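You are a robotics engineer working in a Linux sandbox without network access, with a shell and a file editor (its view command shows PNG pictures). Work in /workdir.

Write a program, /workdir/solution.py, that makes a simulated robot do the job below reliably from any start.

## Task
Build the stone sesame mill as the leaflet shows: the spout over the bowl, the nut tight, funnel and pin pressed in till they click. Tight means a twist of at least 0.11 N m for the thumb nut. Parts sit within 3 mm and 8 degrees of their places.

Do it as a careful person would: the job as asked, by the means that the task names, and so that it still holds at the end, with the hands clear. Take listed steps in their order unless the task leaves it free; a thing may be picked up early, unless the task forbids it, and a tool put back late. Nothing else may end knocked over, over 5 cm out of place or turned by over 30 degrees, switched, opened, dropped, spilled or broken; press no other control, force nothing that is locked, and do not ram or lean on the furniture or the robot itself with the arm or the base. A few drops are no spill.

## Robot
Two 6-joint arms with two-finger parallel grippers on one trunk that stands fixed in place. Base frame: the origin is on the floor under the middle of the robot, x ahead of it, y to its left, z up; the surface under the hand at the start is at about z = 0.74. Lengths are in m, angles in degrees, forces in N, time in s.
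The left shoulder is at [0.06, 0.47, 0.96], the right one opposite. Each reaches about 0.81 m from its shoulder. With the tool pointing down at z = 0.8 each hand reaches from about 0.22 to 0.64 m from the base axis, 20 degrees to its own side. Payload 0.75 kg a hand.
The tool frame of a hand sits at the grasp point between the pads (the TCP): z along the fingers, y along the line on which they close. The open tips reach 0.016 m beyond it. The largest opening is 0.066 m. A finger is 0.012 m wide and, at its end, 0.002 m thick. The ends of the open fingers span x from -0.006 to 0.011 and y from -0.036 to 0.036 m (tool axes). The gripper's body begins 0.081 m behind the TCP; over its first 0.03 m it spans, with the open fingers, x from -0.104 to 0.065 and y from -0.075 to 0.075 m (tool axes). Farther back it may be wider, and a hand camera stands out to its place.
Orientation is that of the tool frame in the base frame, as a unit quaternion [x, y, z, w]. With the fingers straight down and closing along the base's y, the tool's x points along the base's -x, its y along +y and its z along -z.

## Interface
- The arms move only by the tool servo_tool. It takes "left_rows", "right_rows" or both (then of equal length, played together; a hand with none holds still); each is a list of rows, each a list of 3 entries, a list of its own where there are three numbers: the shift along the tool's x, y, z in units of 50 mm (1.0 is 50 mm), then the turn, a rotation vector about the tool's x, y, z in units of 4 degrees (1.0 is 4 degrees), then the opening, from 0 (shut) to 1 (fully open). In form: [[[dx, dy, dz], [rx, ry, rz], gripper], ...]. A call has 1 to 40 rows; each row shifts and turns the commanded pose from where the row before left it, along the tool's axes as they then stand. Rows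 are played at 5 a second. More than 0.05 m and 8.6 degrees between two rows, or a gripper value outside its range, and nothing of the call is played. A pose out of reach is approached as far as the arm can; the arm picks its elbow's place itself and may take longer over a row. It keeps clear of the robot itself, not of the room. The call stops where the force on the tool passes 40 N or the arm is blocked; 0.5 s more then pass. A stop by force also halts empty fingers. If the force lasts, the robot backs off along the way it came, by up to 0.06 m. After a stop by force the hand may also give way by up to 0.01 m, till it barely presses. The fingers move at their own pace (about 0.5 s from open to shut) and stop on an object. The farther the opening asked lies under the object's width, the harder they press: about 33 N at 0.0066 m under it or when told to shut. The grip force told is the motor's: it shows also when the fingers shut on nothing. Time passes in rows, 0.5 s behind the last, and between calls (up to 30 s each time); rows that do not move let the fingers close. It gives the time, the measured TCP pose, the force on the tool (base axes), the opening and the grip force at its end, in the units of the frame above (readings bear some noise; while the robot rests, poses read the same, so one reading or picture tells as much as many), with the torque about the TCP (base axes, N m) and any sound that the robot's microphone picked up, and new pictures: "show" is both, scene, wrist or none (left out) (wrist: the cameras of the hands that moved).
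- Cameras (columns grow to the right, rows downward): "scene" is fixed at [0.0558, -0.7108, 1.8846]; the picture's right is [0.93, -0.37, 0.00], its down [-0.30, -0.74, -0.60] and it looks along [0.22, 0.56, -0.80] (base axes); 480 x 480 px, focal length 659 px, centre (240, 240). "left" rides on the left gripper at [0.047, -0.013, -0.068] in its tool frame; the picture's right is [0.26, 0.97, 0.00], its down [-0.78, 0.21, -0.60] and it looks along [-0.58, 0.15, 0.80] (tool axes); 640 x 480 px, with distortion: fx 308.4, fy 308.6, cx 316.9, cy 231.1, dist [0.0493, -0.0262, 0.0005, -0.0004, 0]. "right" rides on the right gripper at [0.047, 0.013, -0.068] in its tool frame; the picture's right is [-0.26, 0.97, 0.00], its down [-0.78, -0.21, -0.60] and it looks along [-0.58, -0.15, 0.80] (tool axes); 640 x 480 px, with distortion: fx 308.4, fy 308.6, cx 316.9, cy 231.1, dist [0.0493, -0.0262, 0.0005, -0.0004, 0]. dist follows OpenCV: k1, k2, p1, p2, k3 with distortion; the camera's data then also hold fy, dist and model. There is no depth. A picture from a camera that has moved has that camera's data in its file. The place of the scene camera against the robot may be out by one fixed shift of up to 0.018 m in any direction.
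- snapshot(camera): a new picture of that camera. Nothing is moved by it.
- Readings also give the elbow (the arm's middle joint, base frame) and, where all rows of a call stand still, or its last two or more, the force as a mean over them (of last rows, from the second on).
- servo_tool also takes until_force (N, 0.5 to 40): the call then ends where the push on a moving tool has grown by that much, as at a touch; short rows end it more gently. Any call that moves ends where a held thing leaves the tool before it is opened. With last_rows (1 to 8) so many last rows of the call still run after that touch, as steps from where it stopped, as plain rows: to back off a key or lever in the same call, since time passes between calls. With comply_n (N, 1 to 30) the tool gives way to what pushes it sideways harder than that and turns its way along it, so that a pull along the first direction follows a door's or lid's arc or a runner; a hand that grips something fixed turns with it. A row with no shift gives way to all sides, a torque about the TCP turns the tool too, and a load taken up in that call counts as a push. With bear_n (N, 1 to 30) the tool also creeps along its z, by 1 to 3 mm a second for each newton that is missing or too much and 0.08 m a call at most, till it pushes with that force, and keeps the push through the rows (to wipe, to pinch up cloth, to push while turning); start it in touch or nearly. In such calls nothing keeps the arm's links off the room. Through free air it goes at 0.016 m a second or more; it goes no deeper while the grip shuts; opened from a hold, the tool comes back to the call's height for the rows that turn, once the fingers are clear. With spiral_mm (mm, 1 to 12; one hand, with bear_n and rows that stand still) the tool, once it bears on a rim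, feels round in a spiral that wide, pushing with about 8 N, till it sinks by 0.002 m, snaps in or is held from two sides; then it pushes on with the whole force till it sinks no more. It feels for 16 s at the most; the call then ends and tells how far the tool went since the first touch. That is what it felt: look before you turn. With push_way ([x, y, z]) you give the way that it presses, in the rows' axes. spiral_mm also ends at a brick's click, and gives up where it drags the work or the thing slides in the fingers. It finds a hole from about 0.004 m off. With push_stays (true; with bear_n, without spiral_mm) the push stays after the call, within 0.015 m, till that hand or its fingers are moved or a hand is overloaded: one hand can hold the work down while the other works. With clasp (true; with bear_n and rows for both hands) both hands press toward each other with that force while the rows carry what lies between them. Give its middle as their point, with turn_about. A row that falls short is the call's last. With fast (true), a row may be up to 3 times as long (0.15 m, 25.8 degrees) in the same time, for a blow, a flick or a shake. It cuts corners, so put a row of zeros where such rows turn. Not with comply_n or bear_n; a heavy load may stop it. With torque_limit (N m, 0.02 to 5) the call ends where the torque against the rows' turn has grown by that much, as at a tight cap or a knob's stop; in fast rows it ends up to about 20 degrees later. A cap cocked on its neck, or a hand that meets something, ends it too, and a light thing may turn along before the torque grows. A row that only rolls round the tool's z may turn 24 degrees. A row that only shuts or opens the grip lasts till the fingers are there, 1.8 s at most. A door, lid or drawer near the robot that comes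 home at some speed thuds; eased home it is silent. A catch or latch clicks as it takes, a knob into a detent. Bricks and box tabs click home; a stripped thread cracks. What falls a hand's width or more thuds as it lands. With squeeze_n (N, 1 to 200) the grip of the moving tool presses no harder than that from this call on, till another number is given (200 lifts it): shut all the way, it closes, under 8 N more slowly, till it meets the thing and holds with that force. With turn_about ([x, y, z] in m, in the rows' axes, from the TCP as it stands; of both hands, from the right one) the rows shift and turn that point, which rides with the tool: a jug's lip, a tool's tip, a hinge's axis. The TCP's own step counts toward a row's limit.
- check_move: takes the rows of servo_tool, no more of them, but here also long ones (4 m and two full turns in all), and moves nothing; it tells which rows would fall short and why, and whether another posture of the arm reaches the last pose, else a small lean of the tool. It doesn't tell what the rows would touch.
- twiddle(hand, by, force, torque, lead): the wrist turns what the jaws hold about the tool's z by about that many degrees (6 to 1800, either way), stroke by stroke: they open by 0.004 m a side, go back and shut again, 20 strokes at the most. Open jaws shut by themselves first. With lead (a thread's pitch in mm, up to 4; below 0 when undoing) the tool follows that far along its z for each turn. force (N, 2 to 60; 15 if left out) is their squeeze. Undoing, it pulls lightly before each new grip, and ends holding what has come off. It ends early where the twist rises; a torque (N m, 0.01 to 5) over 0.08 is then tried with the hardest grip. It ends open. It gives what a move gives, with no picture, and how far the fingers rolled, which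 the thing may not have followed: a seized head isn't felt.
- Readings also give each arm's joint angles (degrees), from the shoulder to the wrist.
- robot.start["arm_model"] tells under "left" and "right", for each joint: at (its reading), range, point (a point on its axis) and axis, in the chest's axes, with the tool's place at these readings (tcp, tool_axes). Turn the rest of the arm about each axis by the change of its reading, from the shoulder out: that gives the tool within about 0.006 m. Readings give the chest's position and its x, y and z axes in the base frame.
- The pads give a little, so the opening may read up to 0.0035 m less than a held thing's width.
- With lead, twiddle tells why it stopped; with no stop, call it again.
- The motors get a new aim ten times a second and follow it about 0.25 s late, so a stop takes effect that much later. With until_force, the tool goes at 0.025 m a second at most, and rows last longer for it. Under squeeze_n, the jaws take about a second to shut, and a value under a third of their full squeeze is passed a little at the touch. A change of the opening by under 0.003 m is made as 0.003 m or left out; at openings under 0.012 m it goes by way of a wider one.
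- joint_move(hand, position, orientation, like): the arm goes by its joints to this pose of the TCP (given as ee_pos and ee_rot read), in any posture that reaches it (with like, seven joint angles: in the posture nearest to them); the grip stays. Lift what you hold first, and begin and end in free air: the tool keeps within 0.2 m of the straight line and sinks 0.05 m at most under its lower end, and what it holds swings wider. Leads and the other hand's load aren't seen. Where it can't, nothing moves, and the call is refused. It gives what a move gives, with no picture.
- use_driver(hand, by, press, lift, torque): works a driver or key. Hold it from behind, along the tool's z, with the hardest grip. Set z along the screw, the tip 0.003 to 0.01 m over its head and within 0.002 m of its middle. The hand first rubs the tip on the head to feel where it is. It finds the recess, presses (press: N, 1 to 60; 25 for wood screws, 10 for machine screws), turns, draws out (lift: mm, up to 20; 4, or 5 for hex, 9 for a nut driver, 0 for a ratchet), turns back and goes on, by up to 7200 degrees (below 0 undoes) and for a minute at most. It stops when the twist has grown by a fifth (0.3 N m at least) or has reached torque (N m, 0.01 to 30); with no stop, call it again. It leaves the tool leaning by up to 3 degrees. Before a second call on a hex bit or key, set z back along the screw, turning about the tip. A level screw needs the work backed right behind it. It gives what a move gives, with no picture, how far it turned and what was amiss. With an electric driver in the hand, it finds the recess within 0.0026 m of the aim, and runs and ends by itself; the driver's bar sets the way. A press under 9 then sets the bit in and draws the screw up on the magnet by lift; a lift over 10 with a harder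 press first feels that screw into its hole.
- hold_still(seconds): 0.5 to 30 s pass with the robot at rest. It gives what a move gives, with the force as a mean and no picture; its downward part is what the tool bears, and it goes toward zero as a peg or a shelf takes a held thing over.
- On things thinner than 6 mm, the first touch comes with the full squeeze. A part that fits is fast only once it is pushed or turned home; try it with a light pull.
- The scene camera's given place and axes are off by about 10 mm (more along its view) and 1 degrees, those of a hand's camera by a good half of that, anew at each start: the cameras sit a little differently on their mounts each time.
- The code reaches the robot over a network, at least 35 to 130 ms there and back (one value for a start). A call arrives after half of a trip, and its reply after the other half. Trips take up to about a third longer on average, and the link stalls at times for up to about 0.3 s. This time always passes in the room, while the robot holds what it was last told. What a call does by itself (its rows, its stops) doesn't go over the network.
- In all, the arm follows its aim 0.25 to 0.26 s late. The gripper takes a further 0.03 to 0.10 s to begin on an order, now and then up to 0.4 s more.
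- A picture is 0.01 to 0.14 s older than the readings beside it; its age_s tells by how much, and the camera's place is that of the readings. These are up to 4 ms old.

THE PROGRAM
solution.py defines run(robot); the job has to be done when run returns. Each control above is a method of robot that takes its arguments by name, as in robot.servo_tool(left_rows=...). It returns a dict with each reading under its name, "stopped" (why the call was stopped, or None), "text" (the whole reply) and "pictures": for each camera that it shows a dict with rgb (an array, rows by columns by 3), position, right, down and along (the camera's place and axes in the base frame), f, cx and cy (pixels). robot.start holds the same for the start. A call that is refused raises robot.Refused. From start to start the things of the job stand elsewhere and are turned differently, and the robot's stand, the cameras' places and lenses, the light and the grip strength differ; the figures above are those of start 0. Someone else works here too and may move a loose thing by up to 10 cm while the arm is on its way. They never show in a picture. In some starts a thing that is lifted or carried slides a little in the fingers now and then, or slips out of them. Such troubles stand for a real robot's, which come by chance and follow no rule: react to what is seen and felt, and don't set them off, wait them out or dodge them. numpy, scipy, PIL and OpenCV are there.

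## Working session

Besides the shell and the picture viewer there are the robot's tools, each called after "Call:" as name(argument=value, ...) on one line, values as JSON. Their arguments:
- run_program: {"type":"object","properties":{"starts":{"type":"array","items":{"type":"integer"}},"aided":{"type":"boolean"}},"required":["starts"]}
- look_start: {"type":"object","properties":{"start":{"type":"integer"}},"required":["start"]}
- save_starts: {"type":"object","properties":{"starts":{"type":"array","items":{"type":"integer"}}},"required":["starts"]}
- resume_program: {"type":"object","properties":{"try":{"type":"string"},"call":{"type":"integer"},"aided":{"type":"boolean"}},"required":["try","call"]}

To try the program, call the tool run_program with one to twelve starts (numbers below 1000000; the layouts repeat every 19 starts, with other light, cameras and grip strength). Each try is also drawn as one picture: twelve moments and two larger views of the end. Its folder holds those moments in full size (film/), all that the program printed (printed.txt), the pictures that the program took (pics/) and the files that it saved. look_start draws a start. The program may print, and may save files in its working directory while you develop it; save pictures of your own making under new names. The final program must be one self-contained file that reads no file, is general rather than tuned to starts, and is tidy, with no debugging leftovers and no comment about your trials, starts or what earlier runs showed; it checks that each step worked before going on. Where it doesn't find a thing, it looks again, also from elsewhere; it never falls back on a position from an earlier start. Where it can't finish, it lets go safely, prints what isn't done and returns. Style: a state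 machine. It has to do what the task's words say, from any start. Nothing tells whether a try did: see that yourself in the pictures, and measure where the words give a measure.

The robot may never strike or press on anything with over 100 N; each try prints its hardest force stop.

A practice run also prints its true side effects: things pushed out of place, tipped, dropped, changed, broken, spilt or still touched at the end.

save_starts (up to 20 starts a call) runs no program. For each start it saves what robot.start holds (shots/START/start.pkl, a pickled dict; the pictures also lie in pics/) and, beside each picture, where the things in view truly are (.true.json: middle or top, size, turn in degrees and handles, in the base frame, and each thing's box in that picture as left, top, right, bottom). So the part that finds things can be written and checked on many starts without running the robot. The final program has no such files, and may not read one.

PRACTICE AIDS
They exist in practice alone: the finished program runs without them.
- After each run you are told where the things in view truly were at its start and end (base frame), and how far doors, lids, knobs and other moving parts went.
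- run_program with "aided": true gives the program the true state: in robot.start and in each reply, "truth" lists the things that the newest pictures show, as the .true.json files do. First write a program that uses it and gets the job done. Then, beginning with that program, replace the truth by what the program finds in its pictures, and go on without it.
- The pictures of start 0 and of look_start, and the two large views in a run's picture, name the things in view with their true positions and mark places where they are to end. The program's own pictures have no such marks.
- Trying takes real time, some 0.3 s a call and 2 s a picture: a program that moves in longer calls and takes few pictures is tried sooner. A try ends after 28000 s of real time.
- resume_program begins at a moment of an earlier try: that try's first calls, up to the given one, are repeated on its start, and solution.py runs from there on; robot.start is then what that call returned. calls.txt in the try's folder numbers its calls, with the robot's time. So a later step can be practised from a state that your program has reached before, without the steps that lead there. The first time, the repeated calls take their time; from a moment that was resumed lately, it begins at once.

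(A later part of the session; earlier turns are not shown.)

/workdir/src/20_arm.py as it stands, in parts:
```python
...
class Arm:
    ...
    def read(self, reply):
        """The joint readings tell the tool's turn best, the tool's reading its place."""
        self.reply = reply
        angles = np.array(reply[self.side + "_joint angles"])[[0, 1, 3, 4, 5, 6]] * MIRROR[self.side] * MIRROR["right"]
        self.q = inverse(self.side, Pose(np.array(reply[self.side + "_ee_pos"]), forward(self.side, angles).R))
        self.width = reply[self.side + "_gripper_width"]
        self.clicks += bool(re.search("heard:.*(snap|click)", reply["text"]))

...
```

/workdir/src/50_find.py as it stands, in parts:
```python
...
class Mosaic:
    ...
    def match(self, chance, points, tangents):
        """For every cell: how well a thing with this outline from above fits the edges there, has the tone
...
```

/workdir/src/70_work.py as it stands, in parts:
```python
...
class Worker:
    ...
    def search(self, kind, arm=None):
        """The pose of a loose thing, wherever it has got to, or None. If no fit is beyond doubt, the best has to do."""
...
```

```bash
cd /workdir; for d in runs/035_start84 runs/035_start91 runs/042_start104; do echo "== $d"; awk '/^AIM wooden grip/{p=1} p' $d/log.txt | cut -c1-190 | grep -v ' down '; done
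```

```text
== runs/035_start84
AIM wooden grip n 706 t 1448
   refit handle pin sup 0.46 n 140 moved [-0.1 -0.5  0.3] [-0.4  0.5 -0. ]
PICK wooden grip n 710 t 1456
   refit base sup 0.39 n 60 moved [-0.4 -1.4  0. ] [-0.  -0.  -0.2]
   refit wooden grip sup 0.58 n 64 moved [-0.5 -0.6  0.8] [-0.5  0.1  0. ]
   refit wooden grip sup 0.46 n 189 moved [-0.1 -0.2  0.2] [-0.4  0.   0.1]
   refit wooden grip sup 0.46 n 273 moved [-0.  -0.3  0.2] [-0.4 -0.1  0.1]
      shut lag [ 0.6  0.7 -0.8] dq [ 0.13  0.12  0.04  0.41 -0.38 -0.29] F [0.4, -0.5, 3.7] M [-0.11, -0.06, -0.05] w 21.1 n 721
   in hand sup 0.49/0.46 [18.3 -0.1 36.7] moved [-0.6  0.1 -0.5] [ 0.8 -1.  -0.3] wide [-0.6  0.  -0.7] [ 1.1 -1.3 -0.3] w 21.1 n 45 45
CARRY wooden grip n 723 t 1469
      over lag [ 1.9 -3.4  0.2] dq [ 0.04 -0.25  0.58 -1.34 -0.23  1.3 ] F [-13.0, -14.9, -4.7] M [0.22, -0.06, 0.06] w 21.1 n 724
   in hand sup 0.46/0.63 [18.3 -0.1 36.7] moved [ 0.9  0.8 -1.3] [-0.3  1.4  0.3] wide [ 0.3  0.9 -4.3] [-0.   2.2  0. ] w 21.1 n 47 46
   refit base sup 0.37 n 60 moved [-0.8 -1.5 -0.1] [ 0.  -0.  -0.3]
ENTER wooden grip n 726 t 1478
      probe 0 0 h 41.5 lag [3.5 1.2 9.5] dq [-0.07 -0.55 -0.37 -0.5  -0.57  0.25] F [-2.2, -3.9, 6.6] M [0.22, -0.27, 0.1] w 20.7 n 729
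   in hand sup 0.42/0.67 [18.5  0.8 32.3] moved [ 2.4 -0.8 -0.4] [ 1.2  3.3 -1.5] wide [ 3.5  0.3 -4.3] [ 0.  10.9  1.6] w 20.7 n 46 47
      probe 0 0 h 43.0 lag [ 1.9  1.8 11. ] dq [ 0.23 -0.5  -0.72 -1.12  0.39  0.8 ] F [1.5, 1.8, 13.1] M [-0.19, 0.26, -0.18] w 20.7 n 737
   in hand sup 0.64/0.66 [22.   1.1 28. ] moved [ 1.4 -0.2 -1.4] [ 0.2  3.2 -0.6] wide [ 1.6 -0.2 -1.7] [ 0.2  4.8 -0.5] w 20.7 n 48 48
      probe 1 0 h 42.3 lag [ 2.1  1.2 10.3] dq [-0.04 -0.55 -0.69  0.03  0.24 -0.58] F [0.9, 0.9, 12.6] M [-0.25, 0.23, -0.23] w 20.7 n 745
   in hand sup 0.52/0.57 [22.   1.1 28. ] moved [ 2.4 -0.2 -2.6] [-0.2  3.8  0.4] wide [ 3.3 -0.2 -3.5] [-0.2 10.8 -0.4] w 20.7 n 48 48
      probe -1 0 h 29.7 lag [-0.9 -0.3 -2.3] dq [0.07 0.14 0.08 0.05 0.18 0.13] F [1.8, 2.5, 4.8] M [-0.21, 0.2, -0.18] w 20.7 n 753
LOWER wooden grip n 753 t 1522
      h 7.3 stuck 0 lag [-0.3  0.3 -0.4] dq [ 0.03 -0.06  0.3  -0.47 -0.41  0.78] F [1.2, 1.6, 4.8] M [-0.19, 0.19, -0.24] w 20.7 n 754
      h 3.0 stuck 0 lag [0.6 0.6 8. ] dq [ 0.05 -0.74  0.09 -0.58 -0.09  0.61] F [-1.4, 0.5, 10.0] M [-0.26, 0.26, -0.26] w 20.7 n 755
      h 3.0 stuck 1 lag [0.7 0.7 8. ] dq [ 0.04 -0.75  0.16 -0.73 -0.24  0.67] F [-2.0, -0.1, 10.3] M [-0.25, 0.24, -0.26] w 20.7 n 756
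      h 3.0 stuck 2 lag [ 2.4  2.  11. ] dq [ 0.   -0.66 -0.58 -0.24  0.16  0.26] F [7.0, 9.9, 3.4] M [-0.29, -0.04, -0.21] w 20.7 n 757
      h 2.8 stuck 3 lag [ 2.4  2.  10.8] dq [-0.01 -0.75 -0.25 -0.78 -0.28  0.8 ] F [6.6, 10.0, 4.2] M [-0.35, 0.09, -0.2] w 20.7 n 758
RELEASE wooden grip n 758 t 1555
      eased lag [0.8 0.8 1.1] dq [-0.06 -0.16  0.38 -0.88 -0.89  1.22] F [3.0, 2.3, -3.7] M [0.31, -0.29, 0.23] w 20.7 n 759
VERIFY wooden grip n 761 t 1561
   refit wooden grip sup 0.54 n 128 moved [0.5 0.3 0.6] [-1.9  2.5 -0. ]
   refit wooden grip sup 0.52 n 128 moved [-0.8 -3.9  0.6] [-2.   2.6 -0. ]
   refit wooden grip sup 0.50 n 127 moved [1.1 4.6 0.6] [-1.8  2.7 -0.1]
   TRUTH base [0.509, -0.05, 0.826] 167.0 0 | runner stone [  0.  -1. 125.] yaw 1 tilt 0 | wooden grip [ 35.  -1. 160.] yaw -112 tilt 4
   turned by -1.6
CHOOSE wooden grip n 766 t 1566
FINISH  n 766 t 1566
   TRUTH base [0.509, -0.05, 0.826] 167.0 0 | sesame bowl [111.   0.  39.] yaw -103 tilt 0 | catch pan [14.  0. 74.] yaw 0 tilt 0 | furrowed millstone [ 0.  0. 98.] yaw 177 tilt 0 | runner s
== runs/035_start91
AIM wooden grip n 761 t 1596
   refit handle pin sup 0.54 n 128 moved [-0.7  0.4  1.3] [-0.2  1.3 -0. ]
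PICK wooden grip n 765 t 1602
   refit base sup 0.54 n 66 moved [-0.1  1.2  0.3] [-0.  -0.1  0.4]
   refit wooden grip sup 0.49 n 65 moved [-0.  -0.3  0.3] [-0.  -0.3  0. ]
   refit wooden grip sup 0.55 n 178 moved [ 0.  -0.1  0. ] [-0.1  0.   0. ]
   refit wooden grip sup 0.51 n 255 moved [ 0.  -0.1 -0.1] [-0.1 -0.   0. ]
      shut lag [0.2 1.4 0.4] dq [ 0.17 -0.03  0.    0.31  0.02  0.11] F [-0.9, -1.1, 2.0] M [0.24, 0.12, 0.05] w 21.2 n 773
   in hand sup 0.49/0.47 [20.2  0.  37.6] moved [-0.7  0.1 -0.5] [-0.1 -0.9  0. ] wide [-0.7  0.1 -0.6] [ 0.1 -1.2 -0. ] w 21.2 n 49 50
CARRY wooden grip n 775 t 1612
      over lag [-3.5 -1.9 -0.1] dq [ 0.28 -1.25  2.26 -0.6  -1.33  0.97] F [-12.0, -11.2, -2.8] M [0.08, 0.08, 0.01] w 21.2 n 776
   in hand sup 0.53/0.59 [20.2  0.  37.6] moved [-0.4 -0.2 -0.4] [ 0.5 -0.3 -0.2] wide [-0.6 -0.3 -0.5] [ 0.8 -0.9 -0.3] w 21.2 n 49 49
   refit base sup 0.58 n 66 moved [0.  1.  0.3] [-0.  -0.1  0.3]
ENTER wooden grip n 778 t 1618
      probe 0 0 h 27.1 lag [ 0.2 -0.1 -4.9] dq [-0.19  0.49 -0.01  0.6  -0.02 -0.72] F [-3.6, -2.8, 2.0] M [0.08, -0.06, -0.02] w 21.2 n 781
LOWER wooden grip n 781 t 1621
      h 5.1 stuck 0 lag [1.7 0.5 0. ] dq [-0.15  0.25 -0.39  0.29 -0.03 -0.31] F [-0.4, -0.4, 5.3] M [-0.11, 0.28, 0.03] w 20.8 n 782
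      h -0.6 stuck 0 lag [3.  1.9 4.4] dq [-0.09  0.07 -0.75  0.14 -0.1  -0.15] F [3.7, 3.3, 11.0] M [-0.31, 0.21, 0.04] w 20.8 n 783
RELEASE wooden grip n 783 t 1628
      eased lag [2.9 1.9 1.1] dq [-0.09  0.22 -0.37  0.18 -0.63 -0.22] F [3.7, 4.8, 7.1] M [0.05, -0.16, -0.04] w 20.8 n 784
VERIFY wooden grip n 786 t 1633
   refit wooden grip sup 0.59 n 115 moved [1.  0.2 0.3] [-2.6  2.5  0. ]
   refit wooden grip sup 0.62 n 118 moved [5.5 0.  0.2] [-2.7  2.   0.1]
   refit wooden grip sup 0.58 n 116 moved [-3.2 -0.1  0.2] [-2.3  2.2  0. ]
   TRUTH base [0.496, -0.047, 0.826] -89.0 0 | runner stone [ -1.  -0. 125.] yaw -1 tilt 0 | wooden grip [ 34.   2. 160.] yaw -79 tilt 5
   turned by 4.4
CHOOSE wooden grip n 791 t 1638
FINISH  n 791 t 1638
   TRUTH base [0.496, -0.047, 0.826] -89.0 0 | sesame bowl [110.  -0.  39.] yaw -102 tilt 0 | catch pan [13. -1. 74.] yaw 0 tilt 0 | furrowed millstone [-0. -0. 98.] yaw 89 tilt 0 | runner s
== runs/042_start104
AIM wooden grip n 816 t 2129
   refit handle pin sup 0.53 n 142 moved [-0.5  0.4  1. ] [-2.8  0.4  0. ]
PICK wooden grip n 820 t 2136
   refit base sup 0.67 n 34 moved [ 0.3 -1.2  0.1] [-0.   0.   0.3]
   refit wooden grip sup 0.51 n 75 moved [-0.2 -0.  -0.1] [-0.  -0.1  0. ]
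   refit wooden grip sup 0.54 n 202 moved [-0.2 -0.1 -0.1] [-0.1  0.   0. ]
   refit wooden grip sup 0.53 n 284 moved [-0.   0.1 -0.2] [ 0.1 -0.1  0. ]
      shut lag [1.  0.2 0.6] dq [-0.05 -0.02 -0.06  0.33 -0.02 -0.53] F [1.6, 0.1, 3.8] M [-0.06, -0.01, 0.05] w 20.8 n 831
   in hand sup 0.61/0.58 [18.5 -0.2 37.8] moved [-0.2 -0.3 -0.3] [ 0.6  0.9 -0.4] wide [-0.1 -0.2 -0.3] [ 0.3  1.1 -0.3] w 20.8 n 56 55
CARRY wooden grip n 833 t 2152
      over lag [ 3.2 -0.5 -2.9] dq [-0.5   0.96 -1.27  0.83  0.78 -0.74] F [-13.7, -17.5, -4.8] M [0.34, -0.14, 0.01] w 20.8 n 834
   in hand sup 0.58/0.55 [18.5 -0.2 37.8] moved [-0.  -0.2 -0.4] [ 0.6  0.2 -0.3] wide [-0.1 -0.1 -0.4] [ 0.5  0.  -0.3] w 20.8 n 58 57
   refit base sup 0.68 n 34 moved [ 0.4 -1.3  0.1] [-0.   0.   0.3]
ENTER wooden grip n 836 t 2161
      probe 0 0 h 27.1 tilt 3.3 truth [0.454, 0.019, 0.926] lag [-0.4 -1.  -4.9] dq [-0.05  0.04  0.79  0.07 -0.54  0.06] F [15.5, 20.0, 2.1] M [-0.3, 0.13, 0.0] w 20.8 n 845
LOWER wooden grip n 845 t 2178
      h 4.6 stuck 0 lag [-0.3 -1.1 -0.5] dq [-0.08 -0.42  0.93  0.16 -0.74 -0.02] F [4.2, 5.2, 4.0] M [-0.25, 0.14, -0.01] w 20.8 n 846
      h 0.3 stuck 0 lag [ 0.5 -0.1  5.3] dq [-0.05 -0.71  0.49  0.08 -0.51  0.04] F [5.8, 6.9, 8.4] M [-0.39, 0.24, 0.02] w 20.8 n 847
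RELEASE wooden grip n 847 t 2185
      eased lag [ 0.3 -0.4  1. ] dq [-0.06 -0.62  1.14  0.11 -1.26 -0.03] F [-4.4, -5.5, 1.1] M [0.3, -0.31, 0.01] w 20.8 n 848
VERIFY wooden grip n 850 t 2191
   refit wooden grip sup 0.58 n 124 moved [ 0.4 -0.3 -0. ] [-0.6  0.6 -0. ]
   refit wooden grip sup 0.55 n 126 moved [ 4.5  0.2 -0.1] [-0.4  0.4 -0. ]
   refit wooden grip sup 0.57 n 125 moved [-3.9 -1.1 -0.1] [-0.4  1.  -0.1]
   TRUTH base [0.453, 0.017, 0.826] -83.0 0 | runner stone [ -0.   0. 125.] yaw 1 tilt 0 | wooden grip [ 34.   2. 159.] yaw 70 tilt 2
   turned by 2.9
CHOOSE wooden grip n 855 t 2199
FINISH  n 855 t 2199
   TRUTH base [0.453, 0.017, 0.826] -83.0 0 | sesame bowl [112.  -0.  39.] yaw -143 tilt 0 | catch pan [14.  1. 74.] yaw 0 tilt 0 | furrowed millstone [-0.  0. 98.] yaw 179 tilt 0 | runner s
```

```bash
cd /workdir; ls runs/035_start91/ck runs/042_start104/ck runs/035_start72/ck | grep -E 'TIGHTEN|nut|runs'; grep -n -E '^(TIGHTEN|VERIFY thumb|CHOOSE thumb)' runs/035_start91/log.txt runs/042_start104/log.txt runs/035_start72/log.txt; cat w/e9.py; grep -rl torque_limit w/*.py runs/*/solution.py | head; grep -rh -i 'torque' runs/0[0-3]*/log.txt | head -8 | cut -c1-300
```

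```text
runs/035_start72/ck:
534_TIGHTEN_thumb.pkl
runs/035_start91/ck:
368_TIGHTEN_thumb.pkl
runs/042_start104/ck:
331_TIGHTEN_thumb.pkl
runs/035_start91/log.txt:288:TIGHTEN thumb nut n 368 t 775
runs/035_start91/log.txt:356:VERIFY thumb nut n 629 t 1371
runs/035_start91/log.txt:359:CHOOSE thumb nut n 634 t 1378
runs/042_start104/log.txt:266:TIGHTEN thumb nut n 331 t 760
runs/042_start104/log.txt:320:VERIFY thumb nut n 553 t 1519
runs/042_start104/log.txt:323:CHOOSE thumb nut n 558 t 1529
runs/035_start72/log.txt:314:CHOOSE thumb nut n 445 t 874
runs/035_start72/log.txt:351:TIGHTEN thumb nut n 534 t 1010
runs/035_start72/log.txt:413:VERIFY thumb nut n 783 t 1598
runs/035_start72/log.txt:416:CHOOSE thumb nut n 788 t 1603
_choose=Builder.choose
def choose(W):
    return None if len(W.built)>=STOP else _choose(W)
Builder.choose=choose
STOP=4
runs/018_start3/solution.py
runs/018_start8/solution.py
runs/018_start9/solution.py
runs/020_start1/solution.py
runs/020_start3/solution.py
runs/020_start8/solution.py
runs/020_start9/solution.py
runs/021_start3/solution.py
runs/022_start3/solution.py
runs/029_start19/solution.py
   call 306 twiddle ['fingers rolled: 27.0', 'strokes: 2', 'stopped: the twist at the wrist rose to the torque asked for']
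   call 331 twiddle ['fingers rolled: 28.0', 'strokes: 2', 'stopped: the twist at the wrist rose to the torque asked for']
   call 342 twiddle ['fingers rolled: 0.0', 'strokes: 2', 'stopped: the twist at the wrist rose to the torque asked for']
   call 356 twiddle ['fingers rolled: 0.0', 'strokes: 2', 'stopped: the twist at the wrist rose to the torque asked for']
   call 378 twiddle ['fingers rolled: 0.0', 'strokes: 2', 'stopped: the twist at the wrist rose to the torque asked for']
   call 386 twiddle ['fingers rolled: 7.0', 'strokes: 2', 'stopped: the twist at the wrist rose to the torque asked for']
   call 475 twiddle ['fingers rolled: 0.0', 'strokes: 2', 'stopped: the twist at the wrist rose to the torque asked for']
   call 486 twiddle ['fingers rolled: 0.0', 'strokes: 2', 'stopped: the twist at the wrist rose to the torque asked for']
```

```bash
cd /workdir; grep -n -B12 -A12 torque_limit runs/029_start19/solution.py | sed -n 1,90p | cut -c1-200; grep -h -i -E 'stroke|twist|torque' runs/029_start19/log.txt runs/022_start3/log.txt | cut -c1-220 | head -50
```

```text
1678-        """Brings the open fingers to a part where it sits on the mill. The pin may lean while it is loose."""
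1679-        pose, self.arm, arm.opening = self.scene.poses[kind], arm, hold.opening
1680-        self.travel(arm, arm.joints_for((pose @ grasp).moved(0.04 * UP)))
1681-        fit = self.refit(kind, [arm.snapshot()], freedom(1, 1.5, 4 if kind is pin else 0.1, 0.1), 2)
1682-        if not convincing(kind, fit, expected=True):
1683-            raise Trouble(f"the {kind.name} isn't where it was")
1684-        self.scene.poses[kind] = Pose(fit.pose.place(4 * MM * UP) - 4 * MM * UP, pose.R)
1685-        arm.come_down(self.scene.poses[kind] @ grasp, (1.2 if hold.plunge else 1.8) * MM)
1686-
1687-    def withstands(self, postures):
1688-        """Turns the held nut through the postures; whether it stopped the hand with well over the twist asked for."""
1689-        try:
1690:            self.arm.follow(postures, push=1.5, torque_limit=1.6 * TIGHT)
1691-        except Stopped:
1692-            return not re.search("force on the tool|left the tool|blocked", self.arm.reply["stopped"] or "blocked")
1693-        return False
1694-
1695-    def let_go(self, rise=0.04):
1696-        self.arm.load = 0.0
1697-        if not self.arm.opening:
1698-            self.arm.grip(self.arm.width + 0.0123)
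1699-        self.arm.glide(self.arm.pose.moved(rise * UP), rest=0)
1700-
1701-    def securing(self):
1702-        """The state that follows once the part is on its seat."""
   stroke left 11
      stroke h 7.52 tight 0 squeeze 8 grip 6.4 yaw -46.0 lag [-3.3 -2.6 -3.5] dq [-0.6  -0.26  0.82  0.85 -0.63  0.43] F [-18.8, 9.0, -0.2] M [-0.04, -0.34, 0.19] w 28.8 n 396
      stroke h 7.58 tight 0 squeeze 8 grip 6.8 yaw -137.0 lag [-3.3 -2.4 -1.3] dq [-0.51 -0.9   1.85  0.31 -1.39  0.63] F [-19.1, 8.7, 0.4] M [-0.03, -0.32, 0.23] w 28.8 n 401
      stroke h 7.52 tight 0 squeeze 8 grip 6.3 yaw 133.0 lag [-3.  -2.8 -1.7] dq [-0.42 -0.05  0.31  0.21 -0.18  0.56] F [-20.9, 10.3, 1.3] M [0.04, -0.28, 0.22] w 28.8 n 406
      stroke h 7.25 tight 0 squeeze 8 grip 8.2 yaw 31.0 lag [-3.2 -4.1 -0.8] dq [-0.54 -0.49  1.11  0.   -1.04  0.68] F [-19.5, 9.3, 1.5] M [0.01, -0.31, 0.2] w 29.4 n 411
      stroke h 7.11 tight 0 squeeze 8 grip 8.1 yaw 1.0 lag [-3.2 -3.9 -1.4] dq [-0.54 -0.29  0.77  0.13 -0.72  0.6 ] F [-19.0, 9.5, 0.4] M [-0.02, -0.3, 0.2] w 29.4 n 416
      stroke h 6.87 tight 0 squeeze 8 grip 7.8 yaw -102.0 lag [-3.  -3.8 -0.4] dq [-0.51 -0.08  0.16  0.25 -0.22  0.15] F [-19.5, 9.5, 2.5] M [-0.04, -0.31, 0.17] w 29.0 n 421
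      stroke h 6.58 tight 0 squeeze 8 grip 6.2 yaw 164.0 lag [-3.4 -3.9 -1.6] dq [-0.6  -0.03  0.17  0.54 -0.2   0.17] F [-19.0, 8.7, 1.0] M [-0.06, -0.28, 0.19] w 28.8 n 426
      stroke h 6.33 tight 0 squeeze 8 grip 7.9 yaw 105.0 lag [-3.2 -4.4  0.2] dq [-0.63 -0.32  0.47  0.41 -0.59 -0.23] F [-19.2, 8.2, 2.5] M [0.04, -0.2, 0.2] w 28.6 n 431
      stroke h 6.04 tight 0 squeeze 8 grip 7.0 yaw 14.0 lag [-3.2 -3.1 -0.6] dq [-0.52 -0.33  0.59  0.4  -0.45 -0.19] F [-14.5, 7.1, 2.1] M [0.02, -0.16, 0.17] w 28.8 n 436
      stroke h 5.80 tight 0 squeeze 8 grip 6.4 yaw -77.0 lag [-3.2 -3.  -1.2] dq [-0.51 -0.35  0.76  0.37 -0.57  0.1 ] F [-18.5, 8.6, 0.7] M [-0.02, -0.32, 0.17] w 28.8 n 441
      stroke h 5.49 tight 0 squeeze 11 grip 8.9 yaw -135.0 lag [-3.5 -3.9  0.2] dq [-0.63 -0.73  1.25  0.37 -1.09  0.29] F [-17.8, 8.2, 1.7] M [0.0, -0.31, 0.2] w 28.6 n 446
      stroke h 5.15 tight 0 squeeze 11 grip 9.4 yaw 132.0 lag [-3.3 -2.6 -0.6] dq [-0.41 -0.39  0.78  0.12 -0.44  0.44] F [-18.6, 8.8, -1.1] M [-0.17, -0.26, 0.2] w 28.8 n 451
      stroke h 4.85 tight 0 squeeze 11 grip 9.3 yaw 104.0 lag [-3.2 -2.7 -1. ] dq [-0.52 -0.52  1.    0.46 -0.74  0.43] F [-18.8, 9.5, 1.5] M [0.03, -0.37, 0.17] w 28.6 n 456
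      stroke h 4.51 tight 0 squeeze 11 grip 9.1 yaw 12.0 lag [-3.2 -2.8 -1.1] dq [-0.47 -0.5   1.07  0.22 -0.79  0.36] F [-17.4, 7.2, -0.4] M [0.01, -0.31, 0.19] w 28.8 n 461
      stroke h 4.16 tight 0 squeeze 11 grip 9.4 yaw -88.0 lag [-3.3 -4.3 -0.2] dq [-0.56  0.13 -0.33  0.33  0.17  0.23] F [-17.4, 7.5, 0.0] M [-0.04, -0.35, 0.21] w 29.2 n 466
      stroke h 3.81 tight 0 squeeze 11 grip 9.8 yaw 166.0 lag [-3.2 -3.3  0.4] dq [-0.5  -0.72  1.29  0.04 -1.03  0.27] F [-16.0, 6.2, -0.5] M [-0.02, -0.28, 0.19] w 28.6 n 471
      stroke h 3.46 tight 0 squeeze 11 grip 8.8 yaw 134.0 lag [-3.3 -3.7 -0.6] dq [-0.55  0.12 -0.31  0.55  0.25  0.17] F [-18.1, 9.1, 2.0] M [-0.01, -0.35, 0.24] w 28.6 n 476
      stroke h 3.12 tight 0 squeeze 11 grip 9.8 yaw 38.0 lag [-3.1 -2.8 -0.7] dq [-0.48 -0.53  1.05  0.25 -0.78 -0.05] F [-18.5, 8.1, 1.5] M [-0.04, -0.19, 0.19] w 29.2 n 481
      stroke h 2.77 tight 0 squeeze 11 grip 9.6 yaw -59.0 lag [-3.1 -3.7 -0.8] dq [-0.54  0.04 -0.08  0.44  0.01 -0.1 ] F [-18.6, 8.2, 1.7] M [0.04, -0.29, 0.19] w 29.4 n 486
      stroke h 2.42 tight 0 squeeze 11 grip 9.0 yaw -163.0 lag [-3.3 -3.6  0.1] dq [-0.6  -0.5   0.79  0.51 -0.71 -0.32] F [-16.8, 7.9, 2.3] M [-0.07, -0.28, 0.25] w 28.8 n 491
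      stroke h 2.08 tight 0 squeeze 11 grip 9.9 yaw 104.0 lag [-3.2 -3.4 -1. ] dq [-0.6  -0.36  0.67  0.61 -0.63 -0.2 ] F [-17.4, 7.2, 1.5] M [-0.02, -0.34, 0.2] w 28.6 n 496
      stroke h 1.73 tight 0 squeeze 11 grip 9.3 yaw 45.0 lag [-3.3 -3.5 -0.6] dq [-0.55 -0.17  0.28  0.44 -0.23 -0.38] F [-17.0, 8.1, 0.6] M [-0.01, -0.35, 0.19] w 28.6 n 501
      stroke h 1.38 tight 0 squeeze 11 grip 9.0 yaw -47.0 lag [-3.  -3.2 -0.9] dq [-0.53  0.01 -0.08  0.64  0.06 -0.36] F [-19.2, 9.5, 2.1] M [0.0, -0.31, 0.17] w 28.6 n 506
      stroke h 1.03 tight 0 squeeze 13 grip 12.8 yaw -142.0 lag [-3.2 -3.1 -1.4] dq [-0.5  -0.29  0.68  0.32 -0.52  0.38] F [-15.8, 7.9, 1.5] M [0.03, -0.28, 0.19] w 28.8 n 511
      stroke h 0.69 tight 0 squeeze 15 grip 12.1 yaw 120.0 lag [-3.1 -3.2 -0.6] dq [-0.61 -0.57  0.99  0.66 -0.88  0.06] F [-18.5, 8.1, 1.0] M [0.02, -0.33, 0.19] w 29.2 n 516
      stroke h 0.34 tight 0 squeeze 17 grip 17.1 yaw 61.0 lag [-3.1 -3.5  0.4] dq [-0.6  -0.47  0.63  0.59 -0.61 -1.5 ] F [-17.9, 8.3, 1.8] M [-0.13, -0.23, 0.43] w 29.2 n 521
      stroke h -0.01 tight 0 squeeze 19 grip 19.7 yaw 61.0 lag [-3.3 -2.4 -2. ] dq [-0.46 -0.51  1.23  0.27 -0.87 -0.87] F [-17.9, 8.1, 0.8] M [-0.18, -0.22, 0.45] w 29.2 n 526
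      stroke h -0.36 tight 0 squeeze 22 grip 20.1 yaw 61.0 lag [-3.2 -3.9 -1.6] dq [-0.55 -0.42  1.08  0.09 -1.02 -0.69] F [-17.8, 6.9, 1.0] M [-0.01, -0.2, 0.37] w 29.0 n 531
      stroke h -0.70 tight 0 squeeze 25 grip 23.6 yaw 61.0 lag [-3.2 -2.5 -2.9] dq [-0.49 -0.43  1.21  0.37 -0.94 -1.25] F [-18.6, 8.8, -0.3] M [-0.07, -0.25, 0.44] w 29.0 n 536
      stroke h -1.05 tight 0 squeeze 29 grip 28.9 yaw 61.0 lag [-3.1 -2.4 -2.7] dq [-0.44 -0.22  0.77  0.31 -0.52 -1.34] F [-19.3, 8.7, 0.7] M [0.03, -0.27, 0.49] w 28.8 n 541
      stroke h -1.40 tight 0 squeeze 34 grip 33.2 yaw 61.0 lag [-3.1 -2.5 -1.7] dq [-0.47 -0.31  0.74  0.39 -0.51 -1.62] F [-19.1, 8.4, 0.9] M [-0.01, -0.31, 0.57] w 28.8 n 546
      stroke h -1.74 tight 0 squeeze 39 grip 33.2 yaw 61.0 lag [-3.  -2.2 -2.9] dq [-0.41 -0.37  1.14  0.17 -0.8  -1.45] F [-18.1, 7.6, -0.2] M [-0.02, -0.28, 0.52] w 28.8 n 551
      stroke h -2.09 tight 0 squeeze 45 grip 33.9 yaw 61.0 lag [-3.  -3.1 -1.3] dq [-0.48  0.08 -0.07  0.42  0.09 -1.91] F [-18.3, 9.2, 0.5] M [-0.02, -0.28, 0.6] w 28.8 n 556
      stroke h -2.44 tight 0 squeeze 51 grip 33.2 yaw 61.0 lag [-3.  -3.2 -1.8] dq [-0.46 -0.32  0.9   0.08 -0.74 -1.19] F [-19.8, 7.8, 0.3] M [-0.04, -0.31, 0.53] w 28.8 n 561
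   stroke left 11
      stroke h 0.16 tight 0 squeeze 11 grip 12.5 yaw 61.0 lag [ -3.3   2.8 -11.5] dq [-0.24 -0.57  2.77  0.83 -1.55 -1.09] F [-20.5, 10.7, -0.7] M [-0.18, -0.21, 0.37] w 27.6 n 575
      stroke h 0.30 tight 0 squeeze 13 grip 12.2 yaw 61.0 lag [-2.8 -1.3 -3.7] dq [-0.44 -0.56  1.54  0.56 -1.15 -1.07] F [-19.1, 8.7, 0.6] M [0.02, -0.3, 0.29] w 29.2 n 580
      stroke h 0.43 tight 0 squeeze 15 grip 13.6 yaw 61.0 lag [-3.  -1.8 -2.8] dq [-0.43 -0.62  1.59  0.29 -1.18 -0.59] F [-16.8, 7.5, -0.1] M [0.0, -0.3, 0.3] w 29.2 n 585
      stroke h 0.44 tight 0 squeeze 17 grip 16.0 yaw 61.0 lag [-2.8 -2.3 -3.1] dq [-0.44 -0.24  0.9   0.34 -0.71 -0.62] F [-18.6, 8.4, 1.1] M [-0.01, -0.33, 0.37] w 29.2 n 590
      stroke h 0.27 tight 0 squeeze 19 grip 18.6 yaw 61.0 lag [-2.7 -1.6 -3.1] dq [-0.44 -0.26  0.84  0.64 -0.57 -0.84] F [-18.9, 8.4, 0.3] M [0.0, -0.34, 0.38] w 29.2 n 595
      stroke h -0.08 tight 0 squeeze 22 grip 19.8 yaw 61.0 lag [-2.8 -1.9 -3.2] dq [-0.46 -0.29  0.95  0.52 -0.71 -1.07] F [-18.1, 7.6, 0.3] M [-0.03, -0.3, 0.38] w 29.0 n 600
      stroke h -0.43 tight 0 squeeze 25 grip 23.3 yaw 61.0 lag [-2.9 -1.5 -1.9] dq [-0.35 -0.49  1.18  0.21 -0.73 -0.55] F [-18.1, 8.0, -0.1] M [-0.12, -0.23, 0.44] w 29.0 n 605
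      stroke h -0.77 tight 0 squeeze 29 grip 29.9 yaw 61.0 lag [-2.6 -2.4 -0.9] dq [-0.48 -0.37  0.7   0.53 -0.59 -1.61] F [-18.4, 8.9, 0.2] M [0.02, -0.29, 0.51] w 28.8 n 610
      stroke h -1.12 tight 0 squeeze 34 grip 33.2 yaw 64.0 lag [0. 0. 0.] dq [0. 0. 0. 0. 0. 0.] F [0.9, -1.3, -0.5] M [-0.01, 0.14, -0.18] w 27.8 n 615
      stroke h -1.30 tight 0 squeeze 39 grip 33.3 yaw 60.0 lag [-3.5 -7.   2.7] dq [-0.79 -0.81  1.24 -0.14 -1.61 -2.79] F [-15.2, 5.8, 0.7] M [-0.03, -0.28, 0.65] w 28.4 n 620
      stroke h -1.64 tight 0 squeeze 45 grip 33.1 yaw 60.0 lag [-3.5 -5.2  1.3] dq [-0.61 -0.96  1.76 -0.33 -1.71 -1.61] F [-17.8, 7.1, -0.2] M [0.03, -0.39, 0.59] w 28.8 n 625
      stroke h -1.99 tight 0 squeeze 51 grip 33.2 yaw 60.0 lag [-3.7 -3.2 -0.3] dq [-0.54 -1.07  2.13 -0.   -1.68 -2.01] F [-6.6, 3.3, 2.8] M [0.19, 0.07, 0.35] w 28.8 n 630
   stroke left 11
      stroke h 0.07 tight 0 squeeze 11 grip 10.9 yaw 60.0 lag [-3.  -2.2 -1.2] dq [-0.5  -0.5   0.99  0.58 -0.76 -0.69] F [-17.3, 7.2, 0.1] M [-0.04, -0.3, 0.31] w 29.2 n 648
```

```bash
cd /workdir; cat > w/s7.py <<'EOF'
import sys,glob,re
for run in sys.argv[1:]:
    for d in sorted(glob.glob('runs/%s_start*'%run)):
        L=open(d+'/log.txt').read().split('\n'); cur=''; out=[]; probes=0
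        for i,l in enumerate(L):
            if re.match('^[A-Z_]+ ',l) and not l.startswith('TROUBLE'): cur=l
            if cur.startswith('ALIGN') and l is cur and ('pin' in l or 'grip' in l): out.append('ALIGN')
            if cur.startswith('PRESS handle') and l is cur: out.append('PRESS')
            if 'probe' in l and ('grip' in cur or 'pin' in cur): out.append('g' if 'grip' in cur else 'p')
            if 'TRUTH base' in l and cur.startswith(('VERIFY handle','VERIFY wooden')):
                m=re.search(r'runner stone \[.*?\] yaw (\S+)',l); n=re.search(r'(pin|grip) \[(.*?)\] yaw \S+ tilt (\d+)',l)
                t=re.search(r'turned by (\S+)',L[i+1])
                if m and n: out.append('%s(tilt %s y %s; run %s est %s)'%(n[1],n[3],n[2].split()[1],m[1],t and t[1]))
        print(d[5:].replace('start',''),' '.join(out))
EOF
python w/s7.py 035 036 042
```

```text
035_72 p p p p p pin(tilt 1 y 1.; run 1 est 2.1) g grip(tilt 1 y 1.; run 1 est 3.0)
035_76 p pin(tilt 1 y 0.; run 1 est 0.8) g grip(tilt 1 y -1.; run 0 est -0.6)
035_82 ALIGN p pin(tilt 1 y -1.; run -1 est -1.9) g grip(tilt 1 y -2.; run -1 est -2.6)
035_83 p pin(tilt 1 y 0.; run 0 est 1.5) g grip(tilt 1 y 0.; run 0 est 2.0)
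035_84 p pin(tilt 0 y 1.; run 2 est 1.1) g g g g grip(tilt 4 y -1.; run 1 est -1.6)
035_85 p pin(tilt 1 y 1.; run 1 est 2.0) g grip(tilt 1 y 2.; run 1 est 3.5)
035_86 p pin(tilt 0 y -1.; run 0 est -0.5) g grip(tilt 2 y -2.; run -1 est -2.8)
035_87 p pin(tilt 2 y 0.; run 1 est 0.7) g grip(tilt 2 y -1.; run 1 est -0.2)
035_88 ALIGN p p p p p p pin(tilt 0 y -0.; run 0 est 0.4) g grip(tilt 0 y -0.; run 0 est 0.4)
035_89 p pin(tilt 2 y -2.; run -2 est -2.0) g grip(tilt 0 y -1.; run -2 est -1.2)
035_90 ALIGN ALIGN ALIGN ALIGN p pin(tilt 3 y 1.; run 1 est 1.6) g grip(tilt 1 y -0.; run 1 est 1.5)
035_91 p pin(tilt 2 y 1.; run 1 est 2.6) ALIGN pin(tilt 2 y -1.; run -2 est 0.1) g grip(tilt 5 y 2.; run -1 est 4.4)
036_100 p pin(tilt 2 y 1.; run 1 est 1.9) g grip(tilt 0 y 0.; run 1 est 2.1)
036_101 
036_102 p pin(tilt 0 y 0.; run 1 est 1.4) g grip(tilt 1 y 0.; run 1 est 1.8)
036_103 ALIGN p p p p pin(tilt 1 y -1.; run 0 est -1.3) g grip(tilt 1 y -1.; run 0 est -1.7)
036_92 p p pin(tilt 1 y -0.; run 0 est 0.7) g grip(tilt 1 y 1.; run 0 est 1.3)
036_93 p pin(tilt 1 y 0.; run 1 est 0.1) g grip(tilt 1 y 0.; run 1 est -0.6)
036_94 p p p pin(tilt 2 y 1.; run 2 est 0.7) g grip(tilt 2 y 2.; run 2 est 1.5)
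036_95 p pin(tilt 1 y -1.; run 0 est -0.5) g grip(tilt 2 y -2.; run 0 est -1.9)
036_96 p pin(tilt 2 y -2.; run -2 est -2.9) ALIGN pin(tilt 2 y 0.; run 1 est 0.3) g grip(tilt 1 y 1.; run 1 est 1.5)
036_97 p pin(tilt 1 y 3.; run 3 est 4.1) ALIGN pin(tilt 1 y 1.; run -1 est 0.6) g grip(tilt 2 y 1.; run 0 est 2.7)
036_98 
036_99 
042_104 p pin(tilt 3 y 1.; run 1 est 1.4) g grip(tilt 2 y 2.; run 1 est 2.9)
042_105 p pin(tilt 1 y 0.; run 1 est 0.2) g grip(tilt 2 y -1.; run 1 est -0.5)
042_106 p pin(tilt 0 y -0.; run 1 est 0.4) g grip(tilt 1 y 0.; run 1 est -0.1)
042_107 p p pin(tilt 0 y 0.; run 0 est 0.6) g grip(tilt 0 y 0.; run 0 est 0.5)
042_108 p pin(tilt 0 y -0.; run 1 est 1.9) g grip(tilt 0 y -0.; run 1 est 2.3)
042_109 p pin(tilt 2 y -1.; run -2 est -2.2) g grip(tilt 2 y -0.; run -1 est -1.4)
042_110 p pin(tilt 1 y 0.; run 0 est 0.3) g grip(tilt 2 y 1.; run 0 est 2.7)
042_111 p pin(tilt 0 y 0.; run 0 est 0.2) g grip(tilt 0 y -0.; run 0 est 0.3)
042_112 p pin(tilt 0 y 2.; run 4 est 2.8) g grip(tilt 1 y 1.; run 3 est 0.8)
042_113 p pin(tilt 1 y -0.; run 0 est 0.6) g grip(tilt 0 y 1.; run 0 est 1.2)
042_114 p pin(tilt 2 y 0.; run 0 est 1.5) g grip(tilt 1 y 0.; run 0 est 2.3)
042_115 p pin(tilt 2 y -2.; run -2 est -2.7) ALIGN pin(tilt 2 y 0.; run 1 est 0.2) g grip(tilt 2 y 0.; run 1 est -0.6)
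```

```bash
cd /workdir && cmp solution.py w/final_v1.py && echo same && wc -l solution.py && ls src runs | tail -60
```

```text
same
2309 solution.py
035_start88
035_start89
035_start90
035_start91
036_start100
036_start101
036_start102
036_start103
036_start92
036_start93
036_start94
036_start95
036_start96
036_start97
036_start98
036_start99
037_start101
038_start103
039_start99
040_start101
041_start101
042_start104
042_start105
042_start106
042_start107
042_start108
042_start109
042_start110
042_start111
042_start112
042_start113
042_start114
042_start115
043_start116
043_start117
043_start118
043_start119
043_start120
043_start121
043_start122
043_start123
043_start124
043_start125
043_start126
043_start127

src:
00_head.py
10_geom.py
20_arm.py
30_view.py
35_calib.py
40_shape.py
42_parts.py
45_fit.py
50_find.py
55_scene.py
60_plan.py
70_work.py
80_build.py
```

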